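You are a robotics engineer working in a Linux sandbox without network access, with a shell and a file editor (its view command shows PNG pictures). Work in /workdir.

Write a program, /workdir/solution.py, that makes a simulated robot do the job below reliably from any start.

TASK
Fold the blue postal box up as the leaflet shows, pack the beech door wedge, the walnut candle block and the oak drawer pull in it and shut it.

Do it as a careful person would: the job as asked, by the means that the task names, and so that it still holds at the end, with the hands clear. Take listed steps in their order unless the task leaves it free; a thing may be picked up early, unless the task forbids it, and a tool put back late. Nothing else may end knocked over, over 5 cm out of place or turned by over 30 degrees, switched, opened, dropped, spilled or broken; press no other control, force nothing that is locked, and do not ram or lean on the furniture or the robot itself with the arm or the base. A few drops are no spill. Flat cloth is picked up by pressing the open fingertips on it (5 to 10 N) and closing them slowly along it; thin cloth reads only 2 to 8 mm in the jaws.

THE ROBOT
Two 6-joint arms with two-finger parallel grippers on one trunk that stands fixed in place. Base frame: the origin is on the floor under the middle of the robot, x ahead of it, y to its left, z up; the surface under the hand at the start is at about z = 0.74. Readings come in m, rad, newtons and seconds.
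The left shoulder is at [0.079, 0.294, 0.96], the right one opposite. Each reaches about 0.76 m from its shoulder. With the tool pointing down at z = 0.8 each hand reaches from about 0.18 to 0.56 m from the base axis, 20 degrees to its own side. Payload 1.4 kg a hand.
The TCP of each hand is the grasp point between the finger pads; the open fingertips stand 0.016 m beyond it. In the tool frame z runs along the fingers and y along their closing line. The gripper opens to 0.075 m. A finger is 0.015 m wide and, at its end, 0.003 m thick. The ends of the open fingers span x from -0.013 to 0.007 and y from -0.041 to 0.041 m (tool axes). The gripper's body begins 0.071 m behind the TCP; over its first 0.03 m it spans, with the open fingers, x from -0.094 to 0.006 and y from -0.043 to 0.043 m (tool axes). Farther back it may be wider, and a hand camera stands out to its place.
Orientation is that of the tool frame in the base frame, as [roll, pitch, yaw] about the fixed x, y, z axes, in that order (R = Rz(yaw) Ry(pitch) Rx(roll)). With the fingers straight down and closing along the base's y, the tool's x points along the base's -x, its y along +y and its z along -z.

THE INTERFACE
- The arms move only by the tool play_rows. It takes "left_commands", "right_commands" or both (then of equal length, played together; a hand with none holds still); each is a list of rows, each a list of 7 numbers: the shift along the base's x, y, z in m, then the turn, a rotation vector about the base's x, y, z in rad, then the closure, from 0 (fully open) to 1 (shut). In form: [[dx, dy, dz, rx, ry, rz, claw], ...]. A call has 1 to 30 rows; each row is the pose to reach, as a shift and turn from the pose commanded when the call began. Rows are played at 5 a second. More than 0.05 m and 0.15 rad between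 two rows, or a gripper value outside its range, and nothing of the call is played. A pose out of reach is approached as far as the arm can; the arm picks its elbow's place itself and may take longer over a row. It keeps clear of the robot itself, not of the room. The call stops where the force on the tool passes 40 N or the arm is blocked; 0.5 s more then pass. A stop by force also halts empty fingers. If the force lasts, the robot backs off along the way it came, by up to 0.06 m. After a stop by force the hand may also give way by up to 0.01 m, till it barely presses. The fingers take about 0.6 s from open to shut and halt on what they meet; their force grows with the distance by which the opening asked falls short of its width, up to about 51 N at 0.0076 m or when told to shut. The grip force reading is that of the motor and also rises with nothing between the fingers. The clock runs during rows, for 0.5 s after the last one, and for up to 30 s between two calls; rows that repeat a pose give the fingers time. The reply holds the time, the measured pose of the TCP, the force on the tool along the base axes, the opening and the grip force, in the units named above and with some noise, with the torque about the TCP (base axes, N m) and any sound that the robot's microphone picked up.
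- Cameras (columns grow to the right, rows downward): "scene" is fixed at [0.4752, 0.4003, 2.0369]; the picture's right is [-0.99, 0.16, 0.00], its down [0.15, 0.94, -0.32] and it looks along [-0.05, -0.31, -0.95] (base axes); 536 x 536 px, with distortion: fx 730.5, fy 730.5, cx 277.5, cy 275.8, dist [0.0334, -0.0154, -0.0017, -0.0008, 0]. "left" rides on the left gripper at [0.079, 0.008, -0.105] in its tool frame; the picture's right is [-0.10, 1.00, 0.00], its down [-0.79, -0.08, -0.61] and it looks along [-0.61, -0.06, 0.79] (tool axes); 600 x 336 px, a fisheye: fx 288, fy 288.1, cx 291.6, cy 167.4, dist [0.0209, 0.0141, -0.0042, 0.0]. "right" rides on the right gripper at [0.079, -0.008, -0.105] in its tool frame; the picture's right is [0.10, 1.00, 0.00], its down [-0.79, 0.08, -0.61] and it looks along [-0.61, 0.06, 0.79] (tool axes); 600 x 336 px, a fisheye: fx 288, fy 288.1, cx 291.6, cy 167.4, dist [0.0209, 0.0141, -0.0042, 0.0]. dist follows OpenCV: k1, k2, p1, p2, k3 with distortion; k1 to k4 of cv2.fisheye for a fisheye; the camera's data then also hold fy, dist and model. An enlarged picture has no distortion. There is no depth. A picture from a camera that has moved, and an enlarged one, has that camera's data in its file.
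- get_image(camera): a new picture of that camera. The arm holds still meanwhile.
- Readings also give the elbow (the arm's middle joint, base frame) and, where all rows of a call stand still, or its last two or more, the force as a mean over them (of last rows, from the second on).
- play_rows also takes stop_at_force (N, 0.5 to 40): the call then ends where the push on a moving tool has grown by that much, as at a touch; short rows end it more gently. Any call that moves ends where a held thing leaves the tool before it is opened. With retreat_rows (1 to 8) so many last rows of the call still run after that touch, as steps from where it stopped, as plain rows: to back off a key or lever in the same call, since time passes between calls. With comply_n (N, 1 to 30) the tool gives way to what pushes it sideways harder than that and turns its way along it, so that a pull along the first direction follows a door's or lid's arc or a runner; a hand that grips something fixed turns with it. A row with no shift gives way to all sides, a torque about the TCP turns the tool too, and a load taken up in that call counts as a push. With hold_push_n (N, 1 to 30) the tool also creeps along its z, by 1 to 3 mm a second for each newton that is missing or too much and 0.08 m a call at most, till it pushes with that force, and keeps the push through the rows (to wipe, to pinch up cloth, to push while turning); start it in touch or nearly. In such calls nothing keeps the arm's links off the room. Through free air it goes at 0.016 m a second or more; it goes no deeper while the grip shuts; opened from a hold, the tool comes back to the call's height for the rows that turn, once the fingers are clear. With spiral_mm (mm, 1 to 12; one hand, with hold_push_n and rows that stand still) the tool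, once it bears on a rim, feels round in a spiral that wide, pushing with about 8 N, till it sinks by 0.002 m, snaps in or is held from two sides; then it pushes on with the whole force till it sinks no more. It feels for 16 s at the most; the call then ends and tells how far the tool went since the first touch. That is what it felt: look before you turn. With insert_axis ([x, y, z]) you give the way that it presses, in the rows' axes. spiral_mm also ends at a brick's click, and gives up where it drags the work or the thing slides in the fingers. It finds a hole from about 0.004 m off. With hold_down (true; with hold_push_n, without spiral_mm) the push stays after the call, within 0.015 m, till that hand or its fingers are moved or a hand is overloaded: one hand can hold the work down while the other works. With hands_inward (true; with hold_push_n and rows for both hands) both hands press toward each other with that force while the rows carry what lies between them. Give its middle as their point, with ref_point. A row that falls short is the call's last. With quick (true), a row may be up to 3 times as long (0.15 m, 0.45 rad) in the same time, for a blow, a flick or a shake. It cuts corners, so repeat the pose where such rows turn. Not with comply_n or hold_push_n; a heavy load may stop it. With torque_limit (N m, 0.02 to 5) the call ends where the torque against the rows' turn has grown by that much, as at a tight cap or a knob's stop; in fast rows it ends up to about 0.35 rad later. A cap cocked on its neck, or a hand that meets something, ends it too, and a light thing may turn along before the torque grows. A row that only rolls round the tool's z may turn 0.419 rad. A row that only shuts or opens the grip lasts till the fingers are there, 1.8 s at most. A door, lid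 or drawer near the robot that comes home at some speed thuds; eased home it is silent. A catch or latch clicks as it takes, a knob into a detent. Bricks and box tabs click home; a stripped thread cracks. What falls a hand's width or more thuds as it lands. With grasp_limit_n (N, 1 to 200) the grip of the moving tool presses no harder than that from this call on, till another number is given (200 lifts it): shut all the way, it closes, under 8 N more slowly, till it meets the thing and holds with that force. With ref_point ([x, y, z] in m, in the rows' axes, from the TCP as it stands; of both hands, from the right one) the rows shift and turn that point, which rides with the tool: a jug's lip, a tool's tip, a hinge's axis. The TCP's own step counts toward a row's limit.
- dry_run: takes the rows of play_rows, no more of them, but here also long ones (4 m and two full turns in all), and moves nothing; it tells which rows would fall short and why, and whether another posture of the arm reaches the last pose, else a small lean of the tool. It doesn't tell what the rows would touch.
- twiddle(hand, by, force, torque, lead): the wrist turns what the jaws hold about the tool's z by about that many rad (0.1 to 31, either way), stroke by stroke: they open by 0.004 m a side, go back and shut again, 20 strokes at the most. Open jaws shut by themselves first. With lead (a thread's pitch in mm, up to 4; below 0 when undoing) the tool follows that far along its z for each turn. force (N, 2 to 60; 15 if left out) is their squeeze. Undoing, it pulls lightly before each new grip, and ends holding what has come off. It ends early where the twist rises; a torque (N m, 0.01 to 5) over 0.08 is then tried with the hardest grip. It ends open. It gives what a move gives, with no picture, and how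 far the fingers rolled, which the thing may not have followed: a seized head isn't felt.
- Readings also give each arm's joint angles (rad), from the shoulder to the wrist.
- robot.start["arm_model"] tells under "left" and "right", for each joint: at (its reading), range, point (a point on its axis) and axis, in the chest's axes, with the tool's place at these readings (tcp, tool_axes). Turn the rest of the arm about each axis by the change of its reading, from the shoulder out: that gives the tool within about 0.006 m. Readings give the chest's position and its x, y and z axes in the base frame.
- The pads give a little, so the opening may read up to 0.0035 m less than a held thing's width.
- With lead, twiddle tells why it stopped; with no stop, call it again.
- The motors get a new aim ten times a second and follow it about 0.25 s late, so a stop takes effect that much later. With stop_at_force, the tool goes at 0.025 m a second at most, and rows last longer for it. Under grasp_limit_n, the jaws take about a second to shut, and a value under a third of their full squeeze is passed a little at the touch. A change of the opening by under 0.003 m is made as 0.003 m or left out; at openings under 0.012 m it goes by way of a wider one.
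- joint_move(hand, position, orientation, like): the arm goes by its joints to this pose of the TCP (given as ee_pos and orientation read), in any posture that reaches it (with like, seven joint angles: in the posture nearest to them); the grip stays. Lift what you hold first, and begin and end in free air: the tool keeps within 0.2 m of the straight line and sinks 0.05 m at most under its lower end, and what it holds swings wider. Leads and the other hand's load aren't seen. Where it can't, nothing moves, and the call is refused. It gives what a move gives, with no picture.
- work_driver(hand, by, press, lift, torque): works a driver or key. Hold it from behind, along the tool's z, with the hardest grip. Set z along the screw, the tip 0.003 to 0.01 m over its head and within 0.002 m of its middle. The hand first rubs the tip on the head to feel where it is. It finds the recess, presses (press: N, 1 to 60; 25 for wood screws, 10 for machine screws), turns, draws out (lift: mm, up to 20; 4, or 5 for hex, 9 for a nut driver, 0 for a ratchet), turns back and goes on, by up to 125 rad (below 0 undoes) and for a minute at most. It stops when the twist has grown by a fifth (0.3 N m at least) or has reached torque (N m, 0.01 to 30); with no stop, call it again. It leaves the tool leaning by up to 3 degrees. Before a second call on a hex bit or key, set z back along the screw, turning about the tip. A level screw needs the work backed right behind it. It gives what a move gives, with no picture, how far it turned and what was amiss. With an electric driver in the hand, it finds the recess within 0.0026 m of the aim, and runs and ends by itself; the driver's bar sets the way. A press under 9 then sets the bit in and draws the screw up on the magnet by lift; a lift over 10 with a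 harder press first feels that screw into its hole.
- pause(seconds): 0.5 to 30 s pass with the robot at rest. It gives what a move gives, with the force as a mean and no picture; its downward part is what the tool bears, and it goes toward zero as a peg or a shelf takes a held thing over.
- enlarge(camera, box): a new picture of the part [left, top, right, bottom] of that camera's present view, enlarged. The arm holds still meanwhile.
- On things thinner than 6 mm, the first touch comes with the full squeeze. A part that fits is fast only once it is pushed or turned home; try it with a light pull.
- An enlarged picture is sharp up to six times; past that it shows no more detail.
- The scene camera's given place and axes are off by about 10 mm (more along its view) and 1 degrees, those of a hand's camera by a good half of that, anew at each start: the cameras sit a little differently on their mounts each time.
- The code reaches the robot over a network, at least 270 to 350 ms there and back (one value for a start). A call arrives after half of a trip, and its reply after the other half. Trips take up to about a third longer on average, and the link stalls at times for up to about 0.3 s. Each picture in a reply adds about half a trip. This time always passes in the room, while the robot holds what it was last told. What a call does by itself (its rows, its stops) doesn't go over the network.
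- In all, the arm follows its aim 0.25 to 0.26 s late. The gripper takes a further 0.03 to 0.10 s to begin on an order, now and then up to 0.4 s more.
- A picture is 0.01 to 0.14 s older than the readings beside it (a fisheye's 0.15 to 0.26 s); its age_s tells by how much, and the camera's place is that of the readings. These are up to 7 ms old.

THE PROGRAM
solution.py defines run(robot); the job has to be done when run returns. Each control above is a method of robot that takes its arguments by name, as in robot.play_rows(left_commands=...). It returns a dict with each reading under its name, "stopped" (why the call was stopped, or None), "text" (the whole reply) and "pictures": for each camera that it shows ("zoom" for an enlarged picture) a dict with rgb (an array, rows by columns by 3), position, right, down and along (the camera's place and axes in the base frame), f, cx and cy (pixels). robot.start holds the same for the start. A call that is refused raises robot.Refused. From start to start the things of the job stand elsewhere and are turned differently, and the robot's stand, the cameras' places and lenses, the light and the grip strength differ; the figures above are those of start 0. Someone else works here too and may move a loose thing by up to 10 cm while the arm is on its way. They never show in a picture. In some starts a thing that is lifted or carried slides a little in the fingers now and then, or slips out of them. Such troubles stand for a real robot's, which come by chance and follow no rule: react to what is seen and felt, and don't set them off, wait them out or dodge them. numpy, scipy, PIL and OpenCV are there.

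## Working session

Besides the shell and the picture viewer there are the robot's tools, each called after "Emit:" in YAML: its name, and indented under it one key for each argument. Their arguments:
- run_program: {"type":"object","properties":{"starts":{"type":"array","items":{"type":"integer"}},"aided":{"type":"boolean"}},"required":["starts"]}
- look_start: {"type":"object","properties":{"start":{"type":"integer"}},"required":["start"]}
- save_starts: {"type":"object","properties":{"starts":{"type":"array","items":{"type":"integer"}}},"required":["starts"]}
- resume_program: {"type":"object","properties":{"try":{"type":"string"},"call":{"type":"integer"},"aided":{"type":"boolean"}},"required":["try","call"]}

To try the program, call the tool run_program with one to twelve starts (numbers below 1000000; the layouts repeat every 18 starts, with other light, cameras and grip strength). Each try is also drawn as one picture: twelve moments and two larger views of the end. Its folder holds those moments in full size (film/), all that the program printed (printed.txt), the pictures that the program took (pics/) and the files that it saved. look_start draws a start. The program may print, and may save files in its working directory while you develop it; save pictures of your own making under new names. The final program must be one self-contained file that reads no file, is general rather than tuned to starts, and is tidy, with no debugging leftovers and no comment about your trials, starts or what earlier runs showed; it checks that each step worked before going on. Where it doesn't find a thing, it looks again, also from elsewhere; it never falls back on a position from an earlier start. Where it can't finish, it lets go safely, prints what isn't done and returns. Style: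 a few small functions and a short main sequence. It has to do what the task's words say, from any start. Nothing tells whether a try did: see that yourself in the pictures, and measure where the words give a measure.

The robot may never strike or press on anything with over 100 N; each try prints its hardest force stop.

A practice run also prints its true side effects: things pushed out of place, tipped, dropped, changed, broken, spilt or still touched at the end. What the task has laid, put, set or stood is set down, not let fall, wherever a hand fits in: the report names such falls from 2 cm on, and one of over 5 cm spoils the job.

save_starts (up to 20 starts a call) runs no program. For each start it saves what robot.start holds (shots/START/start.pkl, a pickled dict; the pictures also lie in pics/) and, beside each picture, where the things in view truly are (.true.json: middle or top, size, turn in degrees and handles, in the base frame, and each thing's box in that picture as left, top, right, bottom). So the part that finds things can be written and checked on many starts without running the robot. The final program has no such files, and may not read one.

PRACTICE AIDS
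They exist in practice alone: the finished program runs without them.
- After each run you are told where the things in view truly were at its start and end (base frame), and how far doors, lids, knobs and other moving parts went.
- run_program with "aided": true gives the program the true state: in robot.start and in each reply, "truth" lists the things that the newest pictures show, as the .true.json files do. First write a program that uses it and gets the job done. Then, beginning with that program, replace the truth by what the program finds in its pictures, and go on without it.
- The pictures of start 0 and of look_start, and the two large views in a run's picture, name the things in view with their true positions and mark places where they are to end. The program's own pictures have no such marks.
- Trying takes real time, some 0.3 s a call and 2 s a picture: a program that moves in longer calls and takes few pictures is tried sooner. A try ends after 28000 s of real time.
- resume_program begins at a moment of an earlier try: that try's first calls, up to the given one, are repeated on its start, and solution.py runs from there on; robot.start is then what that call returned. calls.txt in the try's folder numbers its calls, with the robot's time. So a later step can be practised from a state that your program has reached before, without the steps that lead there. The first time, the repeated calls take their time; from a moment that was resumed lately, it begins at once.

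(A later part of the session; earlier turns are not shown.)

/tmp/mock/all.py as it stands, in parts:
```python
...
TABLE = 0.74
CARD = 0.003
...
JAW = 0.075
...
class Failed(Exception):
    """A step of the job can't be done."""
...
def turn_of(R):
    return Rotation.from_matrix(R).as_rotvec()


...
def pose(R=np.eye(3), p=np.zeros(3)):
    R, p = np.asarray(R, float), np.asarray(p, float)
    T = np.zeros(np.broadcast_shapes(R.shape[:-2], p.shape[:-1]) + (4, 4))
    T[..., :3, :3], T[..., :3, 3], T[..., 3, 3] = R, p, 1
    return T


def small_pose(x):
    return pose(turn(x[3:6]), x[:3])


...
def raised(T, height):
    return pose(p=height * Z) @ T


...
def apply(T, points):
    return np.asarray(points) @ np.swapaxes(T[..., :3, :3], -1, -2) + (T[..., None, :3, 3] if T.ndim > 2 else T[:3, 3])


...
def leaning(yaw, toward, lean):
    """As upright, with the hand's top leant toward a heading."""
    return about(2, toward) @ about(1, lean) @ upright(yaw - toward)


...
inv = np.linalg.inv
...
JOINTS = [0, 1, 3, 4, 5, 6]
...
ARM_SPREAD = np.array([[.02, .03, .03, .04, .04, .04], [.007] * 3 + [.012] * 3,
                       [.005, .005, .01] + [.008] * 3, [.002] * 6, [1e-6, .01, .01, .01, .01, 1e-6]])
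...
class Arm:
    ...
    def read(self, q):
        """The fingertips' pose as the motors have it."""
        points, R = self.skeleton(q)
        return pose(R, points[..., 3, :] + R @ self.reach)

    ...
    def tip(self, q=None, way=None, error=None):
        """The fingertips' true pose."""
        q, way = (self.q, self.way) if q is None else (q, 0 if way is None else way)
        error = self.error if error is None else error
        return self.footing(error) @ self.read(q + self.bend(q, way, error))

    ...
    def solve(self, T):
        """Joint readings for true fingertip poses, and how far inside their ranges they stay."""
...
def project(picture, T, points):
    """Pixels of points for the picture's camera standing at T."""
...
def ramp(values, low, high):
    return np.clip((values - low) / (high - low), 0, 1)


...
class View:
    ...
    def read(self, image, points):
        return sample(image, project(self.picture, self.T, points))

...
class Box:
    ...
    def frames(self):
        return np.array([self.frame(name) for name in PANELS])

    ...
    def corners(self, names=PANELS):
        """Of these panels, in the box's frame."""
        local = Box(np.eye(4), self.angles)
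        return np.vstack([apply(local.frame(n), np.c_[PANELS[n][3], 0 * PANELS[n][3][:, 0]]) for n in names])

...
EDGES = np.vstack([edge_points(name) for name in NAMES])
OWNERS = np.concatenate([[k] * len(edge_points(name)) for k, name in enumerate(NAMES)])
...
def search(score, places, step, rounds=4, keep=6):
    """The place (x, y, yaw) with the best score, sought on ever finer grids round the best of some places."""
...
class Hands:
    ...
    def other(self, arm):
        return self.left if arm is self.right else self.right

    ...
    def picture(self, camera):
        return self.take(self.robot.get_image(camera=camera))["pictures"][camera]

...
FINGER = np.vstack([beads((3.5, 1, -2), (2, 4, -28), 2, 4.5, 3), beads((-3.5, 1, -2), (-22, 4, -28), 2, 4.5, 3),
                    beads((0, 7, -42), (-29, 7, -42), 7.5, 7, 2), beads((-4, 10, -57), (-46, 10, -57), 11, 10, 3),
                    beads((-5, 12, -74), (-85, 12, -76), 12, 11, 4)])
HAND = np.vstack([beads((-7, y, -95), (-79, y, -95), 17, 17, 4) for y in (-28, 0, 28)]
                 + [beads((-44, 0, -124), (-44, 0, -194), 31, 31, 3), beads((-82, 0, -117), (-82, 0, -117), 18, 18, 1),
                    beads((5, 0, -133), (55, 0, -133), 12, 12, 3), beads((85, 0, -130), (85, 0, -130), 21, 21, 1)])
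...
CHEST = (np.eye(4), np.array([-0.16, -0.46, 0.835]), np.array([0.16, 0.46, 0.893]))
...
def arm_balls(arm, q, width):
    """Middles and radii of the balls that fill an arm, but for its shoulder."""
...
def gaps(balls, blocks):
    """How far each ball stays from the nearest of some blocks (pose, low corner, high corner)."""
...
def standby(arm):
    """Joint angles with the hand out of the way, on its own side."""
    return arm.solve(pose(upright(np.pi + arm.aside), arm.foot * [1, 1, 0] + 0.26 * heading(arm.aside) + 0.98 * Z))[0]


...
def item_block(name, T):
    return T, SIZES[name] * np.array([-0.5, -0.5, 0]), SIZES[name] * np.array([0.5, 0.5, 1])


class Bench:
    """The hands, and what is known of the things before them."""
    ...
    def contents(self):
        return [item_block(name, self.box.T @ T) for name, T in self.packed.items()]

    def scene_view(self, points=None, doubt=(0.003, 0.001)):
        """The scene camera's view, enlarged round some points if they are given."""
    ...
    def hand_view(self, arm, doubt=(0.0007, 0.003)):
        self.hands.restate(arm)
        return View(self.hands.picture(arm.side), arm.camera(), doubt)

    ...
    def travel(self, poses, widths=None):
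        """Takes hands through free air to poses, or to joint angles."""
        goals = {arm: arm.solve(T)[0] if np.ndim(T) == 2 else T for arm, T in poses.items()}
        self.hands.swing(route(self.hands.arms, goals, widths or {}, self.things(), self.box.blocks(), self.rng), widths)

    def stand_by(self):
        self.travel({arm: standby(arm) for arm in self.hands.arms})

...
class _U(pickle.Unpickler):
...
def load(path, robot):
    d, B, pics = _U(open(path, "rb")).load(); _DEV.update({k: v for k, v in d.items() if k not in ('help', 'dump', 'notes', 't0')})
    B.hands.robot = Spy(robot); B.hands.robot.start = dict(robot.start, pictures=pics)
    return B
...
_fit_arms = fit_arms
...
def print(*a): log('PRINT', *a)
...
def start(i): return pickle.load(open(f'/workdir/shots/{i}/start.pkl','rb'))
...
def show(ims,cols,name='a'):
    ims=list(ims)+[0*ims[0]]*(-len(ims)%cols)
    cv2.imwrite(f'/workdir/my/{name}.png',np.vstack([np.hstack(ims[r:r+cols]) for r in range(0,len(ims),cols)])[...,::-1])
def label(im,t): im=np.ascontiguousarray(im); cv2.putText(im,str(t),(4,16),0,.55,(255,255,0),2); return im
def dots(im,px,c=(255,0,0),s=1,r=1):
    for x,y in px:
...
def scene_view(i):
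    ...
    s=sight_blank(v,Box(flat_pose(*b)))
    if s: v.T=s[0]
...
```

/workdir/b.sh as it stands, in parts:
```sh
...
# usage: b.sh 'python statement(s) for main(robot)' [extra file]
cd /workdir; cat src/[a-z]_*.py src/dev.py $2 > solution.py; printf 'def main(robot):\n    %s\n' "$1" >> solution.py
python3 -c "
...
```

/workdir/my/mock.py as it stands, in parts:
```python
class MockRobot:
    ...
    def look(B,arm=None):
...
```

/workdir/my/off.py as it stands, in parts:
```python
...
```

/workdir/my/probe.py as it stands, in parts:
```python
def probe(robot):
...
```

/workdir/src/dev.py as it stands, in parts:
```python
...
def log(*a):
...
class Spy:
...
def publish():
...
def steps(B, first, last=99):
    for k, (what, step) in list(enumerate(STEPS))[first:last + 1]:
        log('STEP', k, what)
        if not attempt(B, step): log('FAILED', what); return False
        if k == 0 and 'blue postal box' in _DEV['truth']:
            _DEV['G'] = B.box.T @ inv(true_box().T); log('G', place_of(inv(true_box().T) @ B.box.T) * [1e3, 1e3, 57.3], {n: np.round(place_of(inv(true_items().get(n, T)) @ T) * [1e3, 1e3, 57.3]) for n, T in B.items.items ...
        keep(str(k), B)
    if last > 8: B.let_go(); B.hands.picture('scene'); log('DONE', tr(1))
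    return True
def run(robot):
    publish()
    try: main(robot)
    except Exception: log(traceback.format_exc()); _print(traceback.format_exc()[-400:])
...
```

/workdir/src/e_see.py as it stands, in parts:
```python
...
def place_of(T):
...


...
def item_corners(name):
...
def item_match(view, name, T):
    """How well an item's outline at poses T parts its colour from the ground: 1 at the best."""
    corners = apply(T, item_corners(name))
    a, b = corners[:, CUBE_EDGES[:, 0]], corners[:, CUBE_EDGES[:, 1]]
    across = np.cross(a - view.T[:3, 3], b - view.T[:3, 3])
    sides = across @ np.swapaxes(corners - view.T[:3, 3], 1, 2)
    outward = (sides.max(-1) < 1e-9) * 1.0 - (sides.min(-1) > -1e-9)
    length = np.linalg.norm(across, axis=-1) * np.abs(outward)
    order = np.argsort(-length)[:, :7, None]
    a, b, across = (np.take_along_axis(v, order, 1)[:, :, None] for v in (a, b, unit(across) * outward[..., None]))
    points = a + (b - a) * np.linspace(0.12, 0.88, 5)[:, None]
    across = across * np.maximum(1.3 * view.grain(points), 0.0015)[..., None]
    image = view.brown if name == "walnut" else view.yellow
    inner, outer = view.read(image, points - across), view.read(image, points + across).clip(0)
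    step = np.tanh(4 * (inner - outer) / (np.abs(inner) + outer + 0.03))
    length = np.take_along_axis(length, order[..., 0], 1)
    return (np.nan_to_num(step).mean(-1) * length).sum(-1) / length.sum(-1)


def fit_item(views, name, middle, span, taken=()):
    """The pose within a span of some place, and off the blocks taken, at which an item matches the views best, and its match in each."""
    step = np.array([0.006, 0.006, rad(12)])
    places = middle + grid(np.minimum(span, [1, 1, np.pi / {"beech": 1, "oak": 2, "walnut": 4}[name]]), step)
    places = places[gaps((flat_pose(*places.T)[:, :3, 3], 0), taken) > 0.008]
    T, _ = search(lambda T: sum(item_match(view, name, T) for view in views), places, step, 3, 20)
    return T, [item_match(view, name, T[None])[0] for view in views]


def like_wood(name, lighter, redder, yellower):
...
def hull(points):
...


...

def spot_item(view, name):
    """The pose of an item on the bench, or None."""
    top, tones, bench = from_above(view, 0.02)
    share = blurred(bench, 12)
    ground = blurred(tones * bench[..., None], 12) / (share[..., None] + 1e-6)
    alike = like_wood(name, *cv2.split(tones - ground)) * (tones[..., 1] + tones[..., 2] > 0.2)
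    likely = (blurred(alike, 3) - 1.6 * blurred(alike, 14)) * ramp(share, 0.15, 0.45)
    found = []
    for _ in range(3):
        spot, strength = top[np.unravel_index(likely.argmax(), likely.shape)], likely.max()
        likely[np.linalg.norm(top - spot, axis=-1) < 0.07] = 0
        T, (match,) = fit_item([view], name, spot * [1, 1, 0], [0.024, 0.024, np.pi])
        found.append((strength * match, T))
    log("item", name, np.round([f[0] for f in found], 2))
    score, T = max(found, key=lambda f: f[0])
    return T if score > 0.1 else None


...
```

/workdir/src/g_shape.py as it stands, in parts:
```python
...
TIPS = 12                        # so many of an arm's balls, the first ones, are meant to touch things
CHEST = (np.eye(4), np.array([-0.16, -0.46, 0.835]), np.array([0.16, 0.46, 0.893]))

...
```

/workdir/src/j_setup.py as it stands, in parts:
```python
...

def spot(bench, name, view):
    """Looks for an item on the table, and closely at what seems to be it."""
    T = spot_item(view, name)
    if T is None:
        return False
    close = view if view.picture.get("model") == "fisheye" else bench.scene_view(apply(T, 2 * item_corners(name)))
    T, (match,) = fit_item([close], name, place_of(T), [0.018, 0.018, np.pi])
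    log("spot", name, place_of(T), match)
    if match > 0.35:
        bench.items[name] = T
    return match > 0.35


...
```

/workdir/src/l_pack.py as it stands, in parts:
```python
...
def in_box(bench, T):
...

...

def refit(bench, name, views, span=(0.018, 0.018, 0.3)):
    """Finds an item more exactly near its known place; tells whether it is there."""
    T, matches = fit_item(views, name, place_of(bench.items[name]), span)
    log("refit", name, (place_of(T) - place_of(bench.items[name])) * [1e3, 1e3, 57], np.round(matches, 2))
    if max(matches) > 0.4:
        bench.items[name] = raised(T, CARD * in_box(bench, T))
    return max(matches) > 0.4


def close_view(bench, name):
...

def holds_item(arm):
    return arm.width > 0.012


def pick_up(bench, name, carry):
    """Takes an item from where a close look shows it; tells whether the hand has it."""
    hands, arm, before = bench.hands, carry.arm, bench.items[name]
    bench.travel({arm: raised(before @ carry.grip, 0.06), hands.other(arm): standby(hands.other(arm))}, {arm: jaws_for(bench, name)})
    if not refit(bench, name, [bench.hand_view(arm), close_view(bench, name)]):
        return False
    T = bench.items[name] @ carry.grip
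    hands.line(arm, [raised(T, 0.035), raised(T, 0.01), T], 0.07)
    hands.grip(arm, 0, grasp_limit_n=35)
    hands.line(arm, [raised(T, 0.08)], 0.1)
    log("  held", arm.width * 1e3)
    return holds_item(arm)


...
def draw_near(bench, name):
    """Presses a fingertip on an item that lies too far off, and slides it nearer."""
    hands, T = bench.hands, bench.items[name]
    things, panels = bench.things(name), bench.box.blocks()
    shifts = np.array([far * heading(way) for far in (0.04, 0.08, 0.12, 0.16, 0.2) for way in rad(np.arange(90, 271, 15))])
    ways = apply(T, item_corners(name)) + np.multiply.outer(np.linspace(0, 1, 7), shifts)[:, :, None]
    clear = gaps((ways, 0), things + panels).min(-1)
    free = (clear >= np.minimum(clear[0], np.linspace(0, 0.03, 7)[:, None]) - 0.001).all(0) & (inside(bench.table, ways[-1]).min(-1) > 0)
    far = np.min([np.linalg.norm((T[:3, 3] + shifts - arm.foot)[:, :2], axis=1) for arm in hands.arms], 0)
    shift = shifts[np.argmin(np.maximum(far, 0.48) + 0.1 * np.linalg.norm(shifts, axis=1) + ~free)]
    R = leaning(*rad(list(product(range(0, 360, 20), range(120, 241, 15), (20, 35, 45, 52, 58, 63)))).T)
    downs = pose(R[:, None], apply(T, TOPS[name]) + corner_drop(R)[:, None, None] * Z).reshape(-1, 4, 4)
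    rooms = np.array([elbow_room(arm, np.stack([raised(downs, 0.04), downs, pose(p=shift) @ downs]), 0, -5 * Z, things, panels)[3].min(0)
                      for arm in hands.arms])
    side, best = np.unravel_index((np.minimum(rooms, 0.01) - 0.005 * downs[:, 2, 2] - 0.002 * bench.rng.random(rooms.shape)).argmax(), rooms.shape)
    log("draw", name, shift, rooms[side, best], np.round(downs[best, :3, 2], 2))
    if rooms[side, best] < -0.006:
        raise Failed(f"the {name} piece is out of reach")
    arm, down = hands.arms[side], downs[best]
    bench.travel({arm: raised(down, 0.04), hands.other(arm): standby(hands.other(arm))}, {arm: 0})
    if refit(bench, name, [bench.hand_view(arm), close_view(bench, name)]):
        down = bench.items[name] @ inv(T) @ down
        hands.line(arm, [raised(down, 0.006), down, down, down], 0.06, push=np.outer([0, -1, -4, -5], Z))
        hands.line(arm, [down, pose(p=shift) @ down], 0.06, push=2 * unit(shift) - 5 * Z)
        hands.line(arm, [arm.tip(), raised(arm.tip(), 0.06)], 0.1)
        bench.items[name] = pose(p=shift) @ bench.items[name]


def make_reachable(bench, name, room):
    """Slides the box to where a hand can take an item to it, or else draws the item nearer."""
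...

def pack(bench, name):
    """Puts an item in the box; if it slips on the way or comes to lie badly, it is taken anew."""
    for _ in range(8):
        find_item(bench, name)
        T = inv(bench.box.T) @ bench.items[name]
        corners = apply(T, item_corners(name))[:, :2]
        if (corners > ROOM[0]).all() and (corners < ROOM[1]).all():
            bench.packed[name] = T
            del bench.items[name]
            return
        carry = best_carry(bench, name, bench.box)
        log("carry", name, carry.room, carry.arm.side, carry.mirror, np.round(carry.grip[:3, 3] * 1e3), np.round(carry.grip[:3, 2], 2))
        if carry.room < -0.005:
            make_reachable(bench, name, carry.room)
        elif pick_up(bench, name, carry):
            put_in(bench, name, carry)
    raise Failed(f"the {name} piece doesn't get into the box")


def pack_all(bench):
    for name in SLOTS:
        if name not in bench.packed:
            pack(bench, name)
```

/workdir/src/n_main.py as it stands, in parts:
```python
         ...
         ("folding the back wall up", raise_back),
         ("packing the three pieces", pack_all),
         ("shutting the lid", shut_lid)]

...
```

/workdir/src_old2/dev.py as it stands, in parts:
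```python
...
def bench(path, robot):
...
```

```bash
cd /workdir; cat > my/an_body.py <<'E'
import re,collections
B,out=_U(open('/workdir/runs/057_start0/probe.pkl','rb')).load()
D=[]
for side,T0,T1,text in out:
    m=re.search(r"short: row 9 \(row 9: the arm would meet the robot's body; short by ([\d.]+) m and ([\d.]+)",text)
    if not m or float(m[2])>.02: continue
    arm=B.hands.left if side=='left' else B.hands.right
    T=T1.copy(); T[0,3]+=float(m[1]); q=arm.solve(T)[0]
    balls=arm_balls(arm,q,JAW); g=gaps(balls,[CHEST])
    D.append((arm,T,q,g.min(),g.argmin()))
g=np.array([d[3] for d in D]); print(len(D),np.percentile(g*1e3,[0,5,25,50,75,95,100]))
for k,c in collections.Counter(d[4] for d in D).most_common(12):
    print(k,c,np.round(np.percentile([d[3]*1e3 for d in D if d[4]==k],[0,25,50,75,100])), (HAND[k-2*len(FINGER)]*1e3 if 0<=k-2*len(FINGER)<len(HAND) else ''))
for d in sorted(D,key=lambda d:-d[3])[:25]:
    T=d[1]; print('%.0f'%(d[3]*1e3),d[4],np.round(T[:3,3]*1e3),'toward body in tool',np.round(-T[0,:3],2),'plate z in tool %.0f'%((.864-T[2,3])*1e3),'up',np.round(T[2,:3],2))
print(len(FINGER),len(HAND))
E
python3 my/off.py my/an_body.py
```

```text
441 [-21.    -21.     -7.554   4.594  12.623  30.257  45.462]
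49 279 [-21. -15.  -2.   8.  45.] [  85.    0. -130.   21.]
59 25 [-8.  1. 14. 23. 34.] 
28 24 [-11.   8.   9.  12.  35.] 
23 21 [ 3.  5.  8. 16. 21.] 
29 20 [-11.   8.   9.  11.  29.] 
22 18 [ 4.  6.  8.  9. 14.] 
44 12 [-13.  -5.  -1.  14.  34.] [ -44.    0. -194.   31.]
41 12 [23. 28. 31. 36. 44.] [-79.  28. -95.  17.]
43 6 [14. 16. 21. 24. 27.] [ -44.    0. -159.   31.]
30 6 [20. 30. 31. 35. 41.] [ -7. -28. -95.  17.]
33 5 [28. 33. 35. 36. 37.] [-79. -28. -95.  17.]
38 3 [-1. 12. 26. 27. 28.] [ -7.  28. -95.  17.]
45 49 [279. -71. 698.] toward body in tool [ 0.85 -0.51 -0.14] plate z in tool 166 up [-0.38 -0.4  -0.84]
44 41 [ 205. -203.  686.] toward body in tool [0.04 0.97 0.23] plate z in tool 178 up [-0.09  0.23 -0.97]
41 30 [199.  49. 693.] toward body in tool [ 0.13 -0.95  0.27] plate z in tool 171 up [ 0.06 -0.26 -0.96]
39 41 [ 250. -119.  687.] toward body in tool [-0.48  0.86  0.17] plate z in tool 177 up [-0.24  0.06 -0.97]
39 49 [262.  57. 672.] toward body in tool [ 0.86  0.5  -0.12] plate z in tool 192 up [-0.23  0.18 -0.96]
38 41 [ 242. -222.  704.] toward body in tool [-0.19  0.98  0.02] plate z in tool 160 up [ 0.01  0.02 -1.  ]
37 33 [232. 120. 708.] toward body in tool [-0.01 -1.   -0.  ] plate z in tool 156 up [ 0.  0. -1.]
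36 30 [230.  -2. 712.] toward body in tool [ 0.03 -1.   -0.01] plate z in tool 152 up [ 0.25  0.01 -0.97]
36 33 [254. 107. 709.] toward body in tool [-0.32 -0.95 -0.  ] plate z in tool 155 up [ 0.  0. -1.]
36 41 [ 256. -132.  710.] toward body in tool [-0.34  0.94 -0.  ] plate z in tool 154 up [ 0.  0. -1.]
35 33 [235. 193. 711.] toward body in tool [-0.04 -1.   -0.  ] plate z in tool 153 up [ 0.  0. -1.]
35 28 [245. -98. 703.] toward body in tool [-0.52  0.82  0.25] plate z in tool 161 up [-0.05  0.26 -0.96]
34 59 [293. -51. 698.] toward body in tool [ 0.7   0.53 -0.48] plate z in tool 166 up [-0.5  -0.12 -0.86]
34 44 [235. 115. 699.] toward body in tool [-0.01 -1.   -0.05] plate z in tool 165 up [-0.12  0.05 -0.99]
34 49 [310. -94. 697.] toward body in tool [ 0.93  0.09 -0.36] plate z in tool 167 up [-0.31 -0.34 -0.89]
33 41 [ 238. -192.  714.] toward body in tool [-0.09  1.   -0.  ] plate z in tool 150 up [ 0.  0. -1.]
33 33 [276. 117. 712.] toward body in tool [-0.66 -0.75 -0.02] plate z in tool 152 up [ 0.02  0.02 -1.  ]
32 49 [ 287. -200.  672.] toward body in tool [ 0.98 -0.12 -0.15] plate z in tool 192 up [-0.14  0.1  -0.99]
32 41 [269. -26. 712.] toward body in tool [-0.59  0.81 -0.  ] plate z in tool 152 up [ 0.  0. -1.]
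31 59 [245. -84. 691.] toward body in tool [-0.52 -0.85 -0.  ] plate z in tool 173 up [ 0.  0. -1.]
31 30 [230. -20. 720.] toward body in tool [ 0.17 -0.99 -0.  ] plate z in tool 144 up [ 0.  0. -1.]
30 30 [230. 103. 719.] toward body in tool [ 0.08 -1.   -0.  ] plate z in tool 145 up [ 0.  0. -1.]
30 30 [230. -17. 721.] toward body in tool [ 0.12 -0.99 -0.  ] plate z in tool 143 up [ 0.  0. -1.]
30 49 [291.  67. 683.] toward body in tool [ 0.93 -0.3  -0.22] plate z in tool 181 up [-0.02  0.56 -0.83]
30 41 [241. -74. 699.] toward body in tool [-0.41  0.91 -0.  ] plate z in tool 165 up [ 0.  0. -1.]
15 20
```

```bash
cd /workdir; cat >> my/an_body.py <<'E'
print('vertical: direction, [height: support]')
V=[(np.degrees(np.arctan2(abs(d[1][0,1]),-d[1][0,0])),(.864-d[1][2,3])*1e3,(d[1][0,3]-.16)*1e3) for d in D if d[1][2,2]<-.999]
for a in range(0,180,15): print(a,' '.join('%.0f:%.0f'%(h,s) for an,h,s in sorted(V,key=lambda v:v[1]) if a<=an<a+15))
E
python3 my/off.py my/an_body.py | sed -n '/^vertical/,$p'
```

```text
vertical: direction, [height: support]
0 74:10 82:14 82:20 83:18 85:11 89:10 93:20 98:17 99:13 102:21 105:23 107:24 107:36 112:23 113:16 113:21 121:21 124:11 129:21 134:97 135:95 136:94 137:98 137:99 139:94 141:100 144:101 151:108 154:107 158:108 159:108 163:108 167:107 177:105 177:104 180:108
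15 70:29 71:29 86:27 91:32 96:34 97:34 98:35 99:29 101:38 115:38 117:29 118:32 124:38 126:29 128:27 129:38 129:31 129:36 130:35 133:88 139:98 142:91 148:99 151:97 153:105 153:102 157:97 167:103 172:102 174:97 178:98
30 65:46 66:41 69:38 77:48 82:49 87:42 94:48 96:39 104:41 105:44 110:54 112:47 114:48 121:49 126:48 129:45 132:82 132:68 133:88 143:74 144:95 148:98 150:92 157:101 158:90 161:102 165:98 167:88 173:91 182:87 186:98 191:100
45 64:49 68:56 73:53 84:56 84:58 89:58 93:55 93:54 103:59 110:54 121:52 126:56 129:56 132:72 133:62 133:61 134:81 145:61 146:62 148:85 152:80 153:81 155:87 155:69 159:87 160:71 163:82 163:62 165:65 171:85 173:91 173:84 175:73 183:88 185:85 188:61 189:84
60 70:61 73:62 75:64 78:62 91:64 94:67 99:61 107:66 118:62 120:66 125:65 126:65 127:65 130:66 131:62 136:62 138:65 152:66 154:64 156:52 173:54 177:42 179:47 180:61
75 68:64 79:68 83:70 92:70 95:70 115:67 116:66 119:70 121:70 125:66 125:68 125:70 126:70 143:70 144:70 144:66 145:70 148:66 170:48 171:48 175:42 176:45 177:45 187:36 188:29 188:26
90 69:72 74:70 80:70 82:82 82:72 110:87 121:73 126:78 136:79 150:78 153:75 156:72 160:82 165:58 167:49 173:65 176:61 179:59
105 84:100 108:103 111:97 113:96 119:91 124:97 137:99 142:97 145:91 154:96 155:94 165:81 174:70 186:64
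120 64:84 66:84 74:96 79:111 81:108 85:114 92:113 98:111 100:114 102:114 102:109 105:109 106:108 110:114 117:106 152:116 152:109 163:90 173:85 176:82 179:88 191:73 192:75
135 104:116 112:114 123:116 175:93 180:90
150 
165 
```

```bash
cd /workdir; cat >> my/an_body.py <<'E'
Ts=np.array([d[1] for d in D]); M=np.array([arm_balls(d[0],d[2],JAW)[0] for d in D]); Rr=arm_balls(D[0][0],D[0][2],JAW)[1]
def res(x,extra=True):
    blk=[(np.eye(4),np.array([-.3,-.46,x[1]]),np.array([x[0],.46,x[2]]))]
    g=gaps((M,Rr),blk).min(-1)
    if extra:
        P=np.array([[x[3],x[4],x[5]],[x[3],-x[4],x[5]]]); g=np.minimum(g,gaps((apply(Ts,P),x[6]),blk).min(-1))
    return g*1e3
print('FIT')
for x0 in ([.16,.79,.84,-.04,.06,-.1,.015],[.17,.8,.85,-.06,.05,-.12,.02],[.17,.75,.83,-.02,.05,-.1,.02]):
  for ex in (False,True):
    f=least_squares(res,x0,loss='soft_l1',f_scale=4,x_scale=.01,diff_step=.02,kwargs=dict(extra=ex)); r=res(f.x,ex)
    print(np.round(f.x*1e3),np.round(np.percentile(r,[0,2,10,50,90,98,100])))
E
python3 my/off.py my/an_body.py | sed -n '/^FIT/,$p'
```

```text
FIT
[ 167.  790.  845.  -40.   60. -100.   15.] [-19. -16.  -9.   0.   4.   7.  19.]
[ 166.  800.  847.  -61.  105. -119.    0.] [-19. -15.  -9.  -0.   4.   7.  18.]
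[ 167.  790.  844.  -60.   50. -120.   20.] [-19. -16.  -9.   1.   4.   7.  19.]
[ 167.  790.  843.  -56.  161. -122.  -84.] [-20. -16.  -8.   1.   4.   8.  19.]
[ 167.  792.  846.  -20.   50. -100.   20.] [-19. -16.  -8.   1.   4.   7.  18.]
[167. 792. 846.  18.  96. -64. -51.] [-19. -16.  -9.   0.   4.   7.  18.]
```

```bash
cd /workdir; python3 - <<'E'
p='src/g_shape.py'; s=open(p).read()
s=s.replace("np.array([-0.16, -0.46, 0.835]), np.array([0.16, 0.46, 0.893]))","np.array([-0.16, -0.46, 0.79]), np.array([0.169, 0.46, 0.848]))")
open(p,'w').write(s)
p='src/e_see.py'; s=open(p).read()
s=s.replace('''    length = np.take_along_axis(length, order[..., 0], 1)
    return (np.nan_to_num(step).mean(-1) * length).sum(-1) / length.sum(-1)
''','''    length = np.take_along_axis(length, order[..., 0], 1)
    return (np.nan_to_num(step).mean(-1) * length).sum(-1) / (np.where(np.isnan(step), 0.3, 1).mean(-1) * length).sum(-1)


def past_walls(view, box, point):
    """The view, with the colours of wood left out where the box's panels stand before a point."""
    for k, T in enumerate(box.frames()):
        if np.prod(apply(inv(T), [point + 0.014 * Z, view.T[:3, 3]])[:, 2]) < 0:
            shape = np.int32(hull(project(view.picture, view.T, apply(T, EDGES[OWNERS == k, :3]))))
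            for image in (view.yellow, view.brown):
                cv2.fillConvexPoly(image, shape, np.nan)
    return view
''')
s=s.replace('''def spot_item(view, name):
    """The pose of an item on the bench, or None."""''','''def spot_item(view, name, taken):
    """The pose of an item on the bench, off the blocks taken, or None."""''')
s=s.replace('''* ramp(share, 0.15, 0.45)
''','''* ramp(share, 0.15, 0.45) * (gaps((top, 0), taken) > 0.012)
''')
open(p,'w').write(s)

p='src/j_setup.py'; s=open(p).read()
a=s.index('def spot(bench, name, view):'); b=s.index('    log("spot"')
s=s[:a]+'''def closer(bench, view, points):
    """The scene camera's view enlarged round some points; a hand's view as it is."""
    return view if view.picture.get("model") == "fisheye" else bench.scene_view(points)


def spot(bench, name, view):
    """Looks for an item on the table, and closely at what seems to be it."""
    T = spot_item(view, name, [item_block(*item) for item in bench.items.items()] + bench.contents())
    if T is None:
        return False
    close = past_walls(closer(bench, view, apply(T, 2 * item_corners(name))), bench.box, T[:3, 3])
    T, (match,) = fit_item([close], name, place_of(T), [0.018, 0.018, np.pi])
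'''+s[b:]
open(p,'w').write(s)

p='src/l_pack.py'; s=open(p).read()
a=s.index('def refit(bench'); b=s.index('def holds_item')
s=s[:a]+'''def refit(bench, name, arm=None):
    """Finds an item more exactly near its known place, also as a hand sees it; tells whether it is there."""
    T = bench.items[name]
    views = [bench.hand_view(arm)] if arm else []
    views.append(bench.scene_view(apply(T, 2 * item_corners(name))))
    T, matches = fit_item([past_walls(view, bench.box, T[:3, 3]) for view in views], name, place_of(T), [0.018, 0.018, 0.3])
    log("refit", name, (place_of(T) - place_of(bench.items[name])) * [1e3, 1e3, 57], np.round(matches, 2))
    if max(matches) > 0.45:
        bench.items[name] = raised(T, CARD * in_box(bench, T))
    return max(matches) > 0.45


def lies_in_box(bench, name, view):
    """Looks for an item all over the box's floor."""
    box = bench.box
    close = past_walls(closer(bench, view, apply(box.T, box.corners(["floor", "side+", "side-"]))), box, box.T[:3, 3])
    T, (match,) = fit_item([close], name, place_of(box.T), [0.078, 0.078, np.pi], bench.contents())
    log("in box", name, match)
    if match > 0.55 and in_box(bench, T):
        bench.items[name] = raised(T, CARD)
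    return name in bench.items


def lookouts(bench):
    """Views of the table, one after the other: the scene camera's, then those of the hands from above."""
    bench.stand_by()
    bench.look()
    yield bench.scene_view()
    for arm, yaw in product(bench.hands.arms, (np.pi, 0.0)):
        T = pose(leaning(yaw, np.pi, 0.4), [0.48, 0.5 * arm.foot[1], TABLE + 0.22])
        bench.travel({arm: T, bench.hands.other(arm): standby(bench.hands.other(arm))})
        yield bench.hand_view(arm)


def find_item(bench, name, arm):
    """Looks for an item where it was, and else in the box and over the whole table."""
    if name in bench.items and refit(bench, name, arm):
        return
    bench.items.pop(name, None)
    if not any(lies_in_box(bench, name, view) or spot(bench, name, view) for view in lookouts(bench)):
        raise Failed(f"the {name} piece isn't to be seen")


'''+s[b:]
s=s.replace('''    if not refit(bench, name, [bench.hand_view(arm), close_view(bench, name)]):
        return False
''','''    if not still_there(bench, name, arm):
        return False
''')
s=s.replace('''    if refit(bench, name, [bench.hand_view(arm), close_view(bench, name)]):
''','''    if still_there(bench, name, arm):
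''')
s=s.replace('''def holds_item(arm):''','''def still_there(bench, name, arm):
    """Whether a close look shows an item just about where it was thought to be."""
    before = bench.items[name]
    return refit(bench, name, arm) and np.abs(place_of(inv(before) @ bench.items[name]) * [1, 1, 0.05]).max() < 0.008


def holds_item(arm):''')
s=s.replace('''    for _ in range(8):
        find_item(bench, name)
''','''    arm = None
    for _ in range(8):
        find_item(bench, name, arm)
''')
s=s.replace('''        if carry.room < -0.005:
            make_reachable(bench, name, carry.room)
''','''        arm = carry.arm
        if carry.room < -0.005:
            make_reachable(bench, name, carry.room)
''')
s=s[:s.index('def pack_all')].rstrip()+'\n'
s=s.replace('def pack(bench, name):','def pack(name, bench):')
open(p,'w').write(s)
p='src/n_main.py'; s=open(p).read()
s=s.replace('''         ("packing the three pieces", pack_all),
''','''         ("packing the drawer pull", partial(pack, "oak")),
         ("packing the door wedge", partial(pack, "beech")),
         ("packing the candle block", partial(pack, "walnut")),
''')
open(p,'w').write(s)
p='src/dev.py'; s=open(p).read()
s=s.replace("if last > 8:","if last > 10:")
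s=s.replace('''def run(robot):
    publish()''','''def auto(robot, more=99, last=99):
    import glob, re
    if robot.start['t'] < 1: return steps(Bench(Spy(robot)), 0, min(more - 1, last))
    for f in sorted(glob.glob('/workdir/runs/*/log.txt'))[::-1]:
        for t, k in re.findall(r' (\\d+)s\\] CHECKPOINT (\\d+)', open(f).read()):
            if abs(int(t) - robot.start['t']) < 3:
                path = f.replace('log.txt', 'ck_%s.pkl' % k); B = _U(open(path, 'rb')).load()[1]
                if all(np.abs(np.array(robot.start[a.side + '_joint angles'])[JOINTS] - a.q).max() < .01 for a in B.hands.arms):
                    B = load(path, robot); log('RESUMED', path); return steps(B, int(k) + 1, min(int(k) + more, last))
    log('no checkpoint')
def run(robot):
    publish()''')
open(p,'w').write(s)
E
grep -n "pack_all\|close_view\|pack(" src/*.py my/mock.py my/m2.py; cat my/m2.py; sed -n '/^def sight_blank/,/^SIZES/p' src/e_see.py
```

```text
src/l_pack.py:189:def pack(name, bench):
import sys
mock_mode(); lg=log
for i in map(int,sys.argv[2:]):
    log=lambda *a:None
    B=mock_bench(i); p=place_of(B.box.T)*[100,100,57.3]
    print(i,'(%.0f,%.0f,%.0f)'%tuple(p),rehearse(B),flush=True)
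def sight_blank(view, blank):
    """The true pose of a camera that sees the flat blank, and the root of its certainty; None if nothing fits."""
    rough = find_box([view], blank, place_of(blank.T), [0.06, 0.06, rad(12)])
    if rough is None:
        return None
    _, (seen,), doubt, _, misfit = fit_box([view], rough, np.full(2 + len(NAMES), 1e-6), (24, 16, 10, 6, 4, 3, 2))
    log("sight", len(misfit), (np.abs(misfit) < 1).sum(), np.nanmedian(np.abs(misfit)))
    if (np.abs(misfit) < 1).sum() < 50 or np.nanmedian(np.abs(misfit)) > 0.4:
        return None
    axes = np.kron(np.eye(2), seen.T[:3, :3])
    doubt = axes.T @ doubt[-6:, -6:] @ axes * 0.5 + np.diag(np.repeat([0.0005, 0.002], 3) ** 2)
    return blank.T @ inv(rough.T) @ seen.T, np.linalg.cholesky(inv(doubt)).T


def edge_match(views, box, names):
    """How many points of these panels' edges the views bear out, less some for those they speak against."""
    total = 0
    for view in views:
        points, across, _ = outline(view, box, names)
        inner, outer = (view.read(view.card, points + side * across) for side in (-4, 3))
        off = blue_ends(view, points, across, 3)
        total += np.where(np.isnan(off), -0.4 * ((inner < -0.5) | (outer > 0.5)), 1 - (off / 4) ** 2).sum()
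    return total


def track(views, box, guesses):
    """The box as the views show it, and the share of its edges that fit; guesses tell at what other angles it may be."""
    unsure = {name for guess in guesses for name in guess}
    moving = {name for crease in unsure for name in family(crease)}
    spread = np.r_[0.015, 0.015, 0.08, [rad(4 if abs(box.angles[name]) > 0.08 or name in unsure else 0.7) for name in NAMES[1:]]]
    now, seen = fit_box(views, box, np.r_[spread[:3], spread[3:] / 3], (24, 14, 8, 5), set(NAMES) - moving)[:2]
    now = now.folded(max(guesses, default={}, key=lambda guess: edge_match(seen, now.folded(guess), moving)
                         - 2 * sum(abs(guess[name] - box.angles[name]) for name in guess)))
    now, _, _, _, misfit = fit_box(views, now, spread, (8, 5, 3, 2))
    return now, (np.abs(misfit) < 1.5).sum() / (len(misfit) + 30)


# ---------------------------------------------------------------- measuring the arms

FINGER_ENDS = np.array([[0.0055, -0.039, -0.002], [0.0055, 0.039, -0.002]])


def fingertip_pixels(arm, pictures):
    """The open fingers' grey ends, which stay put while blue card and wood move behind them."""
    colour = np.percentile([np.abs(p["rgb"][..., 2] - p["rgb"][..., 0].astype(float)) for p in pictures], 70, axis=0)
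    ends = []
    for x, y in project(pictures[0], arm.mount, FINGER_ENDS).astype(int):
        patch = cv2.resize(colour[y - 30:y + 40, x - 35:x + 35], None, fx=4, fy=4, interpolation=cv2.INTER_CUBIC)
        _, labels, stats, _ = cv2.connectedComponentsWithStats(np.uint8(patch < np.percentile(patch, 60) / 2))
        rows, columns = np.nonzero(labels == 1 + stats[1:, 4].argmax())
        top = rows < rows.min() + 6
        ends.append([x - 35 + (columns[top].mean() + 0.5) / 4 - 0.5, y - 30 + rows.min() / 4 - 0.5])
    return np.array(ends)


def fit_arms(tours, blank):
    """The blank's pose and the arms' errors with which all their views of it agree, and the mean misfit."""
    def misfit(x):
        seen_from = inv(flat_pose(*x[:3]))
        out = [x[3:], (x[:3] - blank) / [0.04, 0.04, 0.05]]
        for (arm, (sights, picture, pixels)), error in zip(tours.items(), x[3:].reshape(-1, 5, 6) * ARM_SPREAD):
            q, way, seen, root = (np.array(column) for column in zip(*sights))
            mount = arm.mount @ small_pose(error[2])
            off = inv(seen) @ seen_from @ arm.tip(q, way, error) @ mount
            out.append((root @ np.c_[off[:, :3, 3], turn_of(off[:, :3, :3])][..., None]).ravel())
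            out.append((project(picture, mount, FINGER_ENDS) - pixels).ravel() / 0.4)
        return np.concatenate(out)
    x, scale = np.r_[blank, np.zeros(30 * len(tours))], np.r_[0.01, 0.01, 0.02, np.ones(30 * len(tours))]
    for loss in ("soft_l1", "cauchy"):
        fit = least_squares(misfit, x, loss=loss, f_scale=2.5, max_nfev=20, x_scale=scale)
        x = fit.x
    log("fit", fit.cost, len(fit.fun), fit.x[:3], np.abs(fit.fun).max(), np.flatnonzero(np.abs(fit.fun) > 4))
    return flat_pose(*fit.x[:3]), fit.x[3:].reshape(-1, 5, 6) * ARM_SPREAD, fit.cost / len(fit.fun)
```

```bash
cd /workdir; grep -hE "\] (fit|G) " runs/056_*/log.txt | cut -c1-170; grep -E "\] sight" runs/056_start4/log.txt | awk '{printf "%s:%s/%s/%s ", substr($1,2), $4,$5,$6}'; echo; cat > my/an_cal.py <<'E'
import sys
for f in sorted(glob.glob('/workdir/runs/056_start4/tours_*.pkl')):
    tours,blank=_U(open(f,'rb')).load()
    T,errs,mis=_fit_arms(tours,blank)
    for (arm,(sights,pic,px)),e in zip(tours.items(),errs):
        print(arm.side,np.round(e/ARM_SPREAD,1)[:3].tolist())
        for q,way,seen,root in sights:
            off=inv(seen)@inv(T)@arm.tip(q,way,e)@arm.mount@small_pose(e[2])
            sd=np.sqrt(np.diag(inv(root.T@root)))
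            print('  q',np.round(q,2),'off',np.round(off[:3,3]*1e3,1),np.round(turn_of(off[:3,:3])*1e3).astype(int),'sd %.1f %.1f'%(sd[:3].max()*1e3,sd[3:].max()*1e3))
E
python3 my/off.py my/an_cal.py | cut -c1-170
```

```text
[38 79s] fit 47.287 155 [ 0.312 -0.058  2.646] 9.994 [107 151]
[43 79s] G [ 9.495  9.711 -0.892] {'beech': array([ 1.,  1., -0.]), 'walnut': array([-2., -2.,  0.]), 'oak': array([   1.,   -1., -180.])}
[41 83s] fit 85.361 155 [ 0.388 -0.151  1.737] 45.684 [ 81  83  85 107 153]
[46 83s] G [-8.519 -7.191 -1.026] {'beech': array([ 2.,  3., -0.]), 'walnut': array([   1.,    1., -178.]), 'oak': array([   1.,   -0., -180.])}
[38 78s] fit 108.427 155 [ 0.518 -0.242  2.843] 46.351 [107 133 134 135 136 137 138 153]
[43 78s] G [ 1.637 -5.002  0.247] {'beech': array([ 0., -1., -0.]), 'walnut': array([ 1.,  0., 90.]), 'oak': array([   1.,   -1., -180.])}
[38 75s] fit 49.798 155 [ 0.46  -0.028  2.43 ] 12.704 [107 151]
[43 75s] G [ 0.25  -1.744 -0.34 ] {'beech': array([ 0., -2., -0.]), 'walnut': array([ 2., -2., 89.]), 'oak': array([   0.,    1., -180.])}
[39 78s] fit 42.539 155 [ 0.438 -0.017  2.156] 10.872 [107 151]
[44 78s] G [-0.388  3.625 -0.459] {'beech': array([1., 3., 0.]), 'walnut': array([   1.,    1., -178.]), 'oak': array([-5.,  1., -2.])}
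[38 76s] fit 159.873 155 [ 0.349  0.227 -2.91 ] 37.572 [ 93  94  95  98 100 101 102 103 104 151]
[80 163s] fit 150.822 155 [ 0.349  0.224 -2.908] 36.523 [ 19  21  63  65  83  86  87  93  97 100 151]
[85 163s] G [ 13.596 -10.184   1.166] {'beech': array([1., 0., 0.]), 'walnut': array([ 0.,  0., 89.]), 'oak': array([ 1., -0.,  1.])}
[38 76s] fit 44.429 155 [ 0.403 -0.185  2.708] 8.626 [107 153]
[43 76s] G [ 0.327  2.752 -0.533] {'beech': array([-1.,  1.,  0.]), 'walnut': array([ 2., -2., 91.]), 'oak': array([ 1., -5., -0.])}
[37 76s] fit 45.143 155 [ 0.358 -0.186 -2.555] 10.107 [107 151]
[42 76s] G [ 5.999 -0.546 -0.81 ] {'beech': array([-0.,  0., -0.]), 'walnut': array([-0., -1., -1.]), 'oak': array([   0.,    1., -180.])}
7:333/289/0.114 9:257/225/0.104 11:163/147/0.118 13:165/114/0.130 15:163/145/0.129 17:312/179/0.136 19:130/68/0.206 21:169/51/0.137 24:134/112/0.207 26:213/149/0.099 28:237/122/0.109 30:157/119/0.067 32:206/168/0.131 34:302/210/0.142 36:238/164/0.088 38:333/288/0.112 46:333/288/0.124 49:293/177/0.097 51:129/116/0.136 53:146/80/0.445 55:171/143/0.135 57:334/216/0.134 59:202/175/0.116 61:229/184/0.086 63:200/155/0.102 66:119/89/0.139 68:137/98/0.179 70:292/197/0.193 72:260/162/0.137 74:239/142/0.130 76:239/189/0.118 78:209/154/0.120 80:333/288/0.112 
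fit 145.755 155 [ 0.348  0.227 -2.908] 38.263 [ 93  95  98 100 101 102 103 104]
left [[-0.9, 0.2, -0.0, 3.2, 0.7, -0.7], [1.3, -0.6, -1.0, 1.1, -1.0, 0.5], [-1.0, 0.1, 0.4, -0.4, 0.5, -0.4]]
  q [ 0.68  0.49  2.03  0.34  2.03 -1.84] off [ 0.1 -0.   0.3] [-1  2  0] sd 0.6 2.4
  q [ 1.17  0.88  1.09  1.34  1.83 -1.44] off [1.5 0.2 0.4] [ 0 -9 -1] sd 2.2 8.5
  q [ 0.1   0.64  1.66  1.19  0.91 -1.31] off [ 1.  1. -0.] [ 1 -4 -1] sd 1.1 3.6
  q [ 0.31  0.78  1.28  0.86  1.42 -0.03] off [ 0.3 -1.3  0.8] [-1  0  0] sd 0.8 3.2
  q [0.49 0.33 2.06 0.82 1.33 0.78] off [ 0.5 -0.2 -0.5] [ 3 -1  2] sd 0.7 2.9
  q [0.61 0.64 1.43 1.07 2.26 1.3 ] off [-32.6   3.  -11.5] [  1 155  80] sd 4.7 17.4
  q [0.02 1.01 1.02 1.33 1.14 1.43] off [-45.9 -96.5   5.7] [-167   96  178] sd 5.6 14.5
right [[0.9, 0.4, 0.2, -0.3, 0.3, -0.2], [-1.2, 0.6, -0.1, -0.1, -1.2, 0.5], [-0.0, -0.2, -0.4, -0.7, 0.4, -0.5]]
  q [ 0.93  0.38  1.74  1.07  1.5  -1.89] off [ 0.9  0.7 -0.3] [ 0 -1 -1] sd 3.1 13.0
  q [ 0.52  0.85  1.03  1.18  1.19 -1.65] off [1.  1.2 0. ] [ 4 -2 -7] sd 0.8 2.6
  q [ 1.25  1.08  0.89  1.14  2.1  -1.01] off [-1.8 -1.6 -1.1] [-8  6  4] sd 1.2 4.0
  q [ 1.08  0.27  2.08  0.18  1.9  -0.24] off [-0.4  0.3  0.5] [ 1  0 -1] sd 1.0 3.4
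  q [0.42 0.18 2.1  0.57 1.03 0.2 ] off [-2.1 -0.4  0.1] [0 3 2] sd 1.0 3.0
  q [0.74 0.75 1.42 0.86 1.12 0.61] off [0.3 0.3 0.1] [3 0 1] sd 0.6 2.4
  q [0.92 1.04 0.73 1.31 1.59 1.82] off [ 0.6 -1.1  0.3] [-1 -1  1] sd 1.1 3.3
fit 139.896 155 [ 0.348  0.225 -2.905] 34.954 [ 19  21  63  65  83  86  87  93  97 100]
left [[-0.8, -0.5, -0.3, 2.4, 0.4, -0.8], [1.2, -0.3, 0.5, 2.1, -1.1, 0.4], [-1.4, 0.2, 0.4, 0.2, 1.9, -0.1]]
  q [ 1.07  0.96  1.14  1.1   2.19 -1.81] off [ 6.  -0.5 18.6] [-1 -2  0] sd 0.9 3.1
  q [ 0.09  0.88  1.11  1.24  0.86 -1.42] off [-0.3 -0.3 -0.9] [-2  1 -1] sd 0.9 3.2
  q [ 0.67  0.4   2.1   1.2   2.09 -1.04] off [-1.4 -1.2  0.9] [-2  4  4] sd 1.1 3.8
  q [0.35 0.63 1.66 1.11 1.3  0.86] off [-0.2 -0.  10.6] [1 2 9] sd 0.7 2.8
  q [1.15 0.56 1.47 1.04 1.94 1.7 ] off [-5.9 -1.6  0.7] [-1 -2 -3] sd 0.8 2.7
  q [0.7  1.01 0.77 1.21 1.59 1.82] off [-12.5   0.2  -1.3] [  2 -17  -1] sd 0.7 2.5
  q [0.52 0.19 2.02 0.66 1.78 1.66] off [ 1.   2.8 -0.4] [-1  0  0] sd 1.0 3.0
right [[0.9, 0.1, -0.2, 0.0, 0.3, -0.4], [-1.1, 0.3, -0.8, 1.0, -2.3, 0.5], [-0.0, -0.1, -0.4, -0.6, 0.3, -0.2]]
  q [ 1.04  1.11  0.79  0.9   1.   -1.9 ] off [ 1.  -0.  -0.3] [-2 -5  0] sd 3.0 10.2
  q [ 0.55  0.49  1.7   1.17  1.01 -1.86] off [1.2 0.6 0.5] [ 1 -1 -4] sd 1.6 4.1
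  q [ 1.06  0.37  1.94  0.42  1.94 -1.77] off [-0.1  0.2  0. ] [ 2  1 -2] sd 1.2 3.7
  q [0.8  0.69 1.5  0.99 1.47 0.52] off [-0.9 -0.3 -0.8] [ 2  2 -1] sd 0.6 2.5
  q [0.48 1.02 1.03 1.06 0.83 1.41] off [ 0.  -0.7  0.3] [-2  2  0] sd 1.6 5.1
  q [1.07 0.99 0.72 1.34 1.8  1.59] off [ 0.9 -0.1  0.2] [ 1 -1  2] sd 0.9 2.7
  q [0.6  0.48 2.03 0.61 0.98 1.76] off [ 1.2  0.  -0.2] [ 0 -3  3] sd 0.8 3.2
```

```bash
cd /workdir; cat > my/an_cal.py <<'E'
fs=sorted(glob.glob('/workdir/runs/056_start4/tours_*.pkl'))
t1,blank=_U(open(fs[0],'rb')).load(); t2,blank2=_U(open(fs[1],'rb')).load()
T,errs,mis=_fit_arms(t1,blank)
def res(tours,T,errs,which=0):
    for (arm,(sights,pic,px)),e in list(zip(tours.items(),errs))[which:which+1]:
        for q,way,seen,root in sights:
            C=inv(T)@arm.tip(q,way,e)@arm.mount@small_pose(e[2]); off=inv(seen)@C
            print('  q',np.round(q,2),'base off',np.round(T[:3,:3]@(C[:3,3]-seen[:3,3])*1e3,1),np.round(T[:3,:3]@seen[:3,:3]@turn_of(off[:3,:3])*1e3).astype(int))
res(t2,T,errs)
a1,a2=list(t1)[0],list(t2)[0]
print(a1.links,a1.reach,a1.crook,a1.foot,list(t1)[1].links,list(t1)[1].reach,list(t1)[1].crook); print(a1.mount, list(t1)[1].mount)
s=start(4); print({k:(np.round(v,3).tolist()) for k,v in s['arm_model']['left'].items() if k!='range'})
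E
python3 my/off.py my/an_cal.py | cut -c1-900
```

```text
fit 145.755 155 [ 0.348  0.227 -2.908] 38.263 [ 93  95  98 100 101 102 103 104]
  q [ 1.07  0.96  1.14  1.1   2.19 -1.81] base off [-0.3 -1.7 -1.7] [7 6 2]
  q [ 0.09  0.88  1.11  1.24  0.86 -1.42] base off [-0.7  1.2 -0.9] [-2  7  1]
  q [ 0.67  0.4   2.1   1.2   2.09 -1.04] base off [-2.3  0.9 -1.2] [-6  7  6]
  q [0.35 0.63 1.66 1.11 1.3  0.86] base off [-2.1  1.3 -1.9] [2 9 0]
  q [1.15 0.56 1.47 1.04 1.94 1.7 ] base off [ 0.8 -1.3 -2.6] [14 -2  1]
  q [0.7  1.01 0.77 1.21 1.59 1.82] base off [11.9 -8.9 20.4] [-40 -58  -3]
  q [0.52 0.19 2.02 0.66 1.78 1.66] base off [ -8.4   5.1 -10.3] [26 34 -2]
[0.02  0.264 0.252 0.074] [ 0.044 -0.     0.184] 0.23989029695387942 [0.06 0.3  0.96] [0.02  0.264 0.252 0.074] [0.044 0.    0.184] 0.24004058820145935
[[-0.096 -0.787 -0.609  0.079]
 [ 0.995 -0.076 -0.059  0.007]
 [ 0.    -0.612  0.791 -0.122]
 [ 0.     0.     0.     1.   ]] [[ 0.099 -0.787 -0.609  0.079]
 [ 0.995  0.078  0.061 -0.007]
 [-0.001 -0.612  0.791 -0.122]
 [ 0.     0.     0.     1.   ]]Traceback (most recent call last):
  File "/workdir/my/off.py", line 9, in <module>
    exec(compile(open('/workdir/'+sys.argv[1]).read() if len(sys.argv)>1 else sys.stdin.read(),'snip','exec'),G)
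    ~~~~^^^^^^^^^^^^^^^^^^^^^^^^^^^^^^^^^^^^^^^^^^^^^^^^^^^^^^^^^^^^^^^^^^^^^^^^^^^^^^^^^^^^^^^^^^^^^^^^^^^^^^^^
  File "snip", line 12, in <module>
    return _wrapfunc(a, 'round', decimals=decimals, out=out)
    return _wrapit(obj, method, *args, **kwds)
    result = getattr(arr, method)(*args, **kwds)
numpy._core._exceptions._UFuncOutputCastingError: Cannot cast ufunc 'multiply' output from dtype('float64') to dtype('bool') with casting rule 'same_kind'
```

```bash
cd /workdir; ls runs/056_start4/pics | grep -E "^0(19|21|59|61|63)_" | tr '\n' ' '; sed -n 56,65p runs/056_start4/calls.txt | tr '\n' ';'; cat runs/056_start4/pics/061_left.json | tr -d ' \n' | cut -c1-500; cat > my/an_cal.py <<'E'
fs=sorted(glob.glob('/workdir/runs/056_start4/tours_*.pkl'))
t1,blank=_U(open(fs[0],'rb')).load(); t2,blank2=_U(open(fs[1],'rb')).load()
T,errs,mis=_fit_arms(t1,blank); ims=[]
for t,k,n in ((t1,5,19),(t1,6,21),(t2,5,61),(t2,6,63)):
    arm,(sights,pic,px)=list(t.items())[0]; q,way,seen,root=sights[k]; e=errs[0]
    im=cv2.imread('/workdir/runs/056_start4/pics/%03d_left.png'%n)[...,::-1].copy()
    P=EDGES[EDGES[:,6]>0,:3]+CARD*Z
    dots(im,project(pic,inv(T)@arm.tip(q,way,e)@arm.mount@small_pose(e[2]),P),(255,0,0)); dots(im,project(pic,seen,P),(0,255,0)); ims.append(label(im,n))
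show(ims,2)
E
python3 my/off.py my/an_cal.py | cut -c1-100
```

```text
059_left.json 059_left.png 56 112.8 s play_rows;57 113.2 s get_image;58 116.4 s play_rows;59 116.8 s get_image;60 119.7 s play_rows;61 120.1 s get_image;62 123.0 s play_rows;63 123.4 s get_image;64 130.7 s play_rows;65 132.2 s play_rows;fit 145.755 155 [ 0.348  0.227 -2.908] 38.263 [ 93  95  98 100 101 102 103 104]cat: runs/056_start4/pics/061_left.json: No such file or directory
[ WARN:0@0.912] global loadsave.cpp:275 findDecoder imread_('/workdir/runs/056_start4/pics/019_left.png'): can't open/read file: check file path/integrity
Traceback (most recent call last):
  File "/workdir/my/off.py", line 9, in <module>
    exec(compile(open('/workdir/'+sys.argv[1]).read() if len(sys.argv)>1 else sys.stdin.read(),'snip','exec'),G)
    ~~~~^^^^^^^^^^^^^^^^^^^^^^^^^^^^^^^^^^^^^^^^^^^^^^^^^^^^^^^^^^^^^^^^^^^^^^^^^^^^^^^^^^^^^^^^^^^^^^^^^^^^^^^^
  File "snip", line 6, in <module>
TypeError: 'NoneType' object is not subscriptable
```

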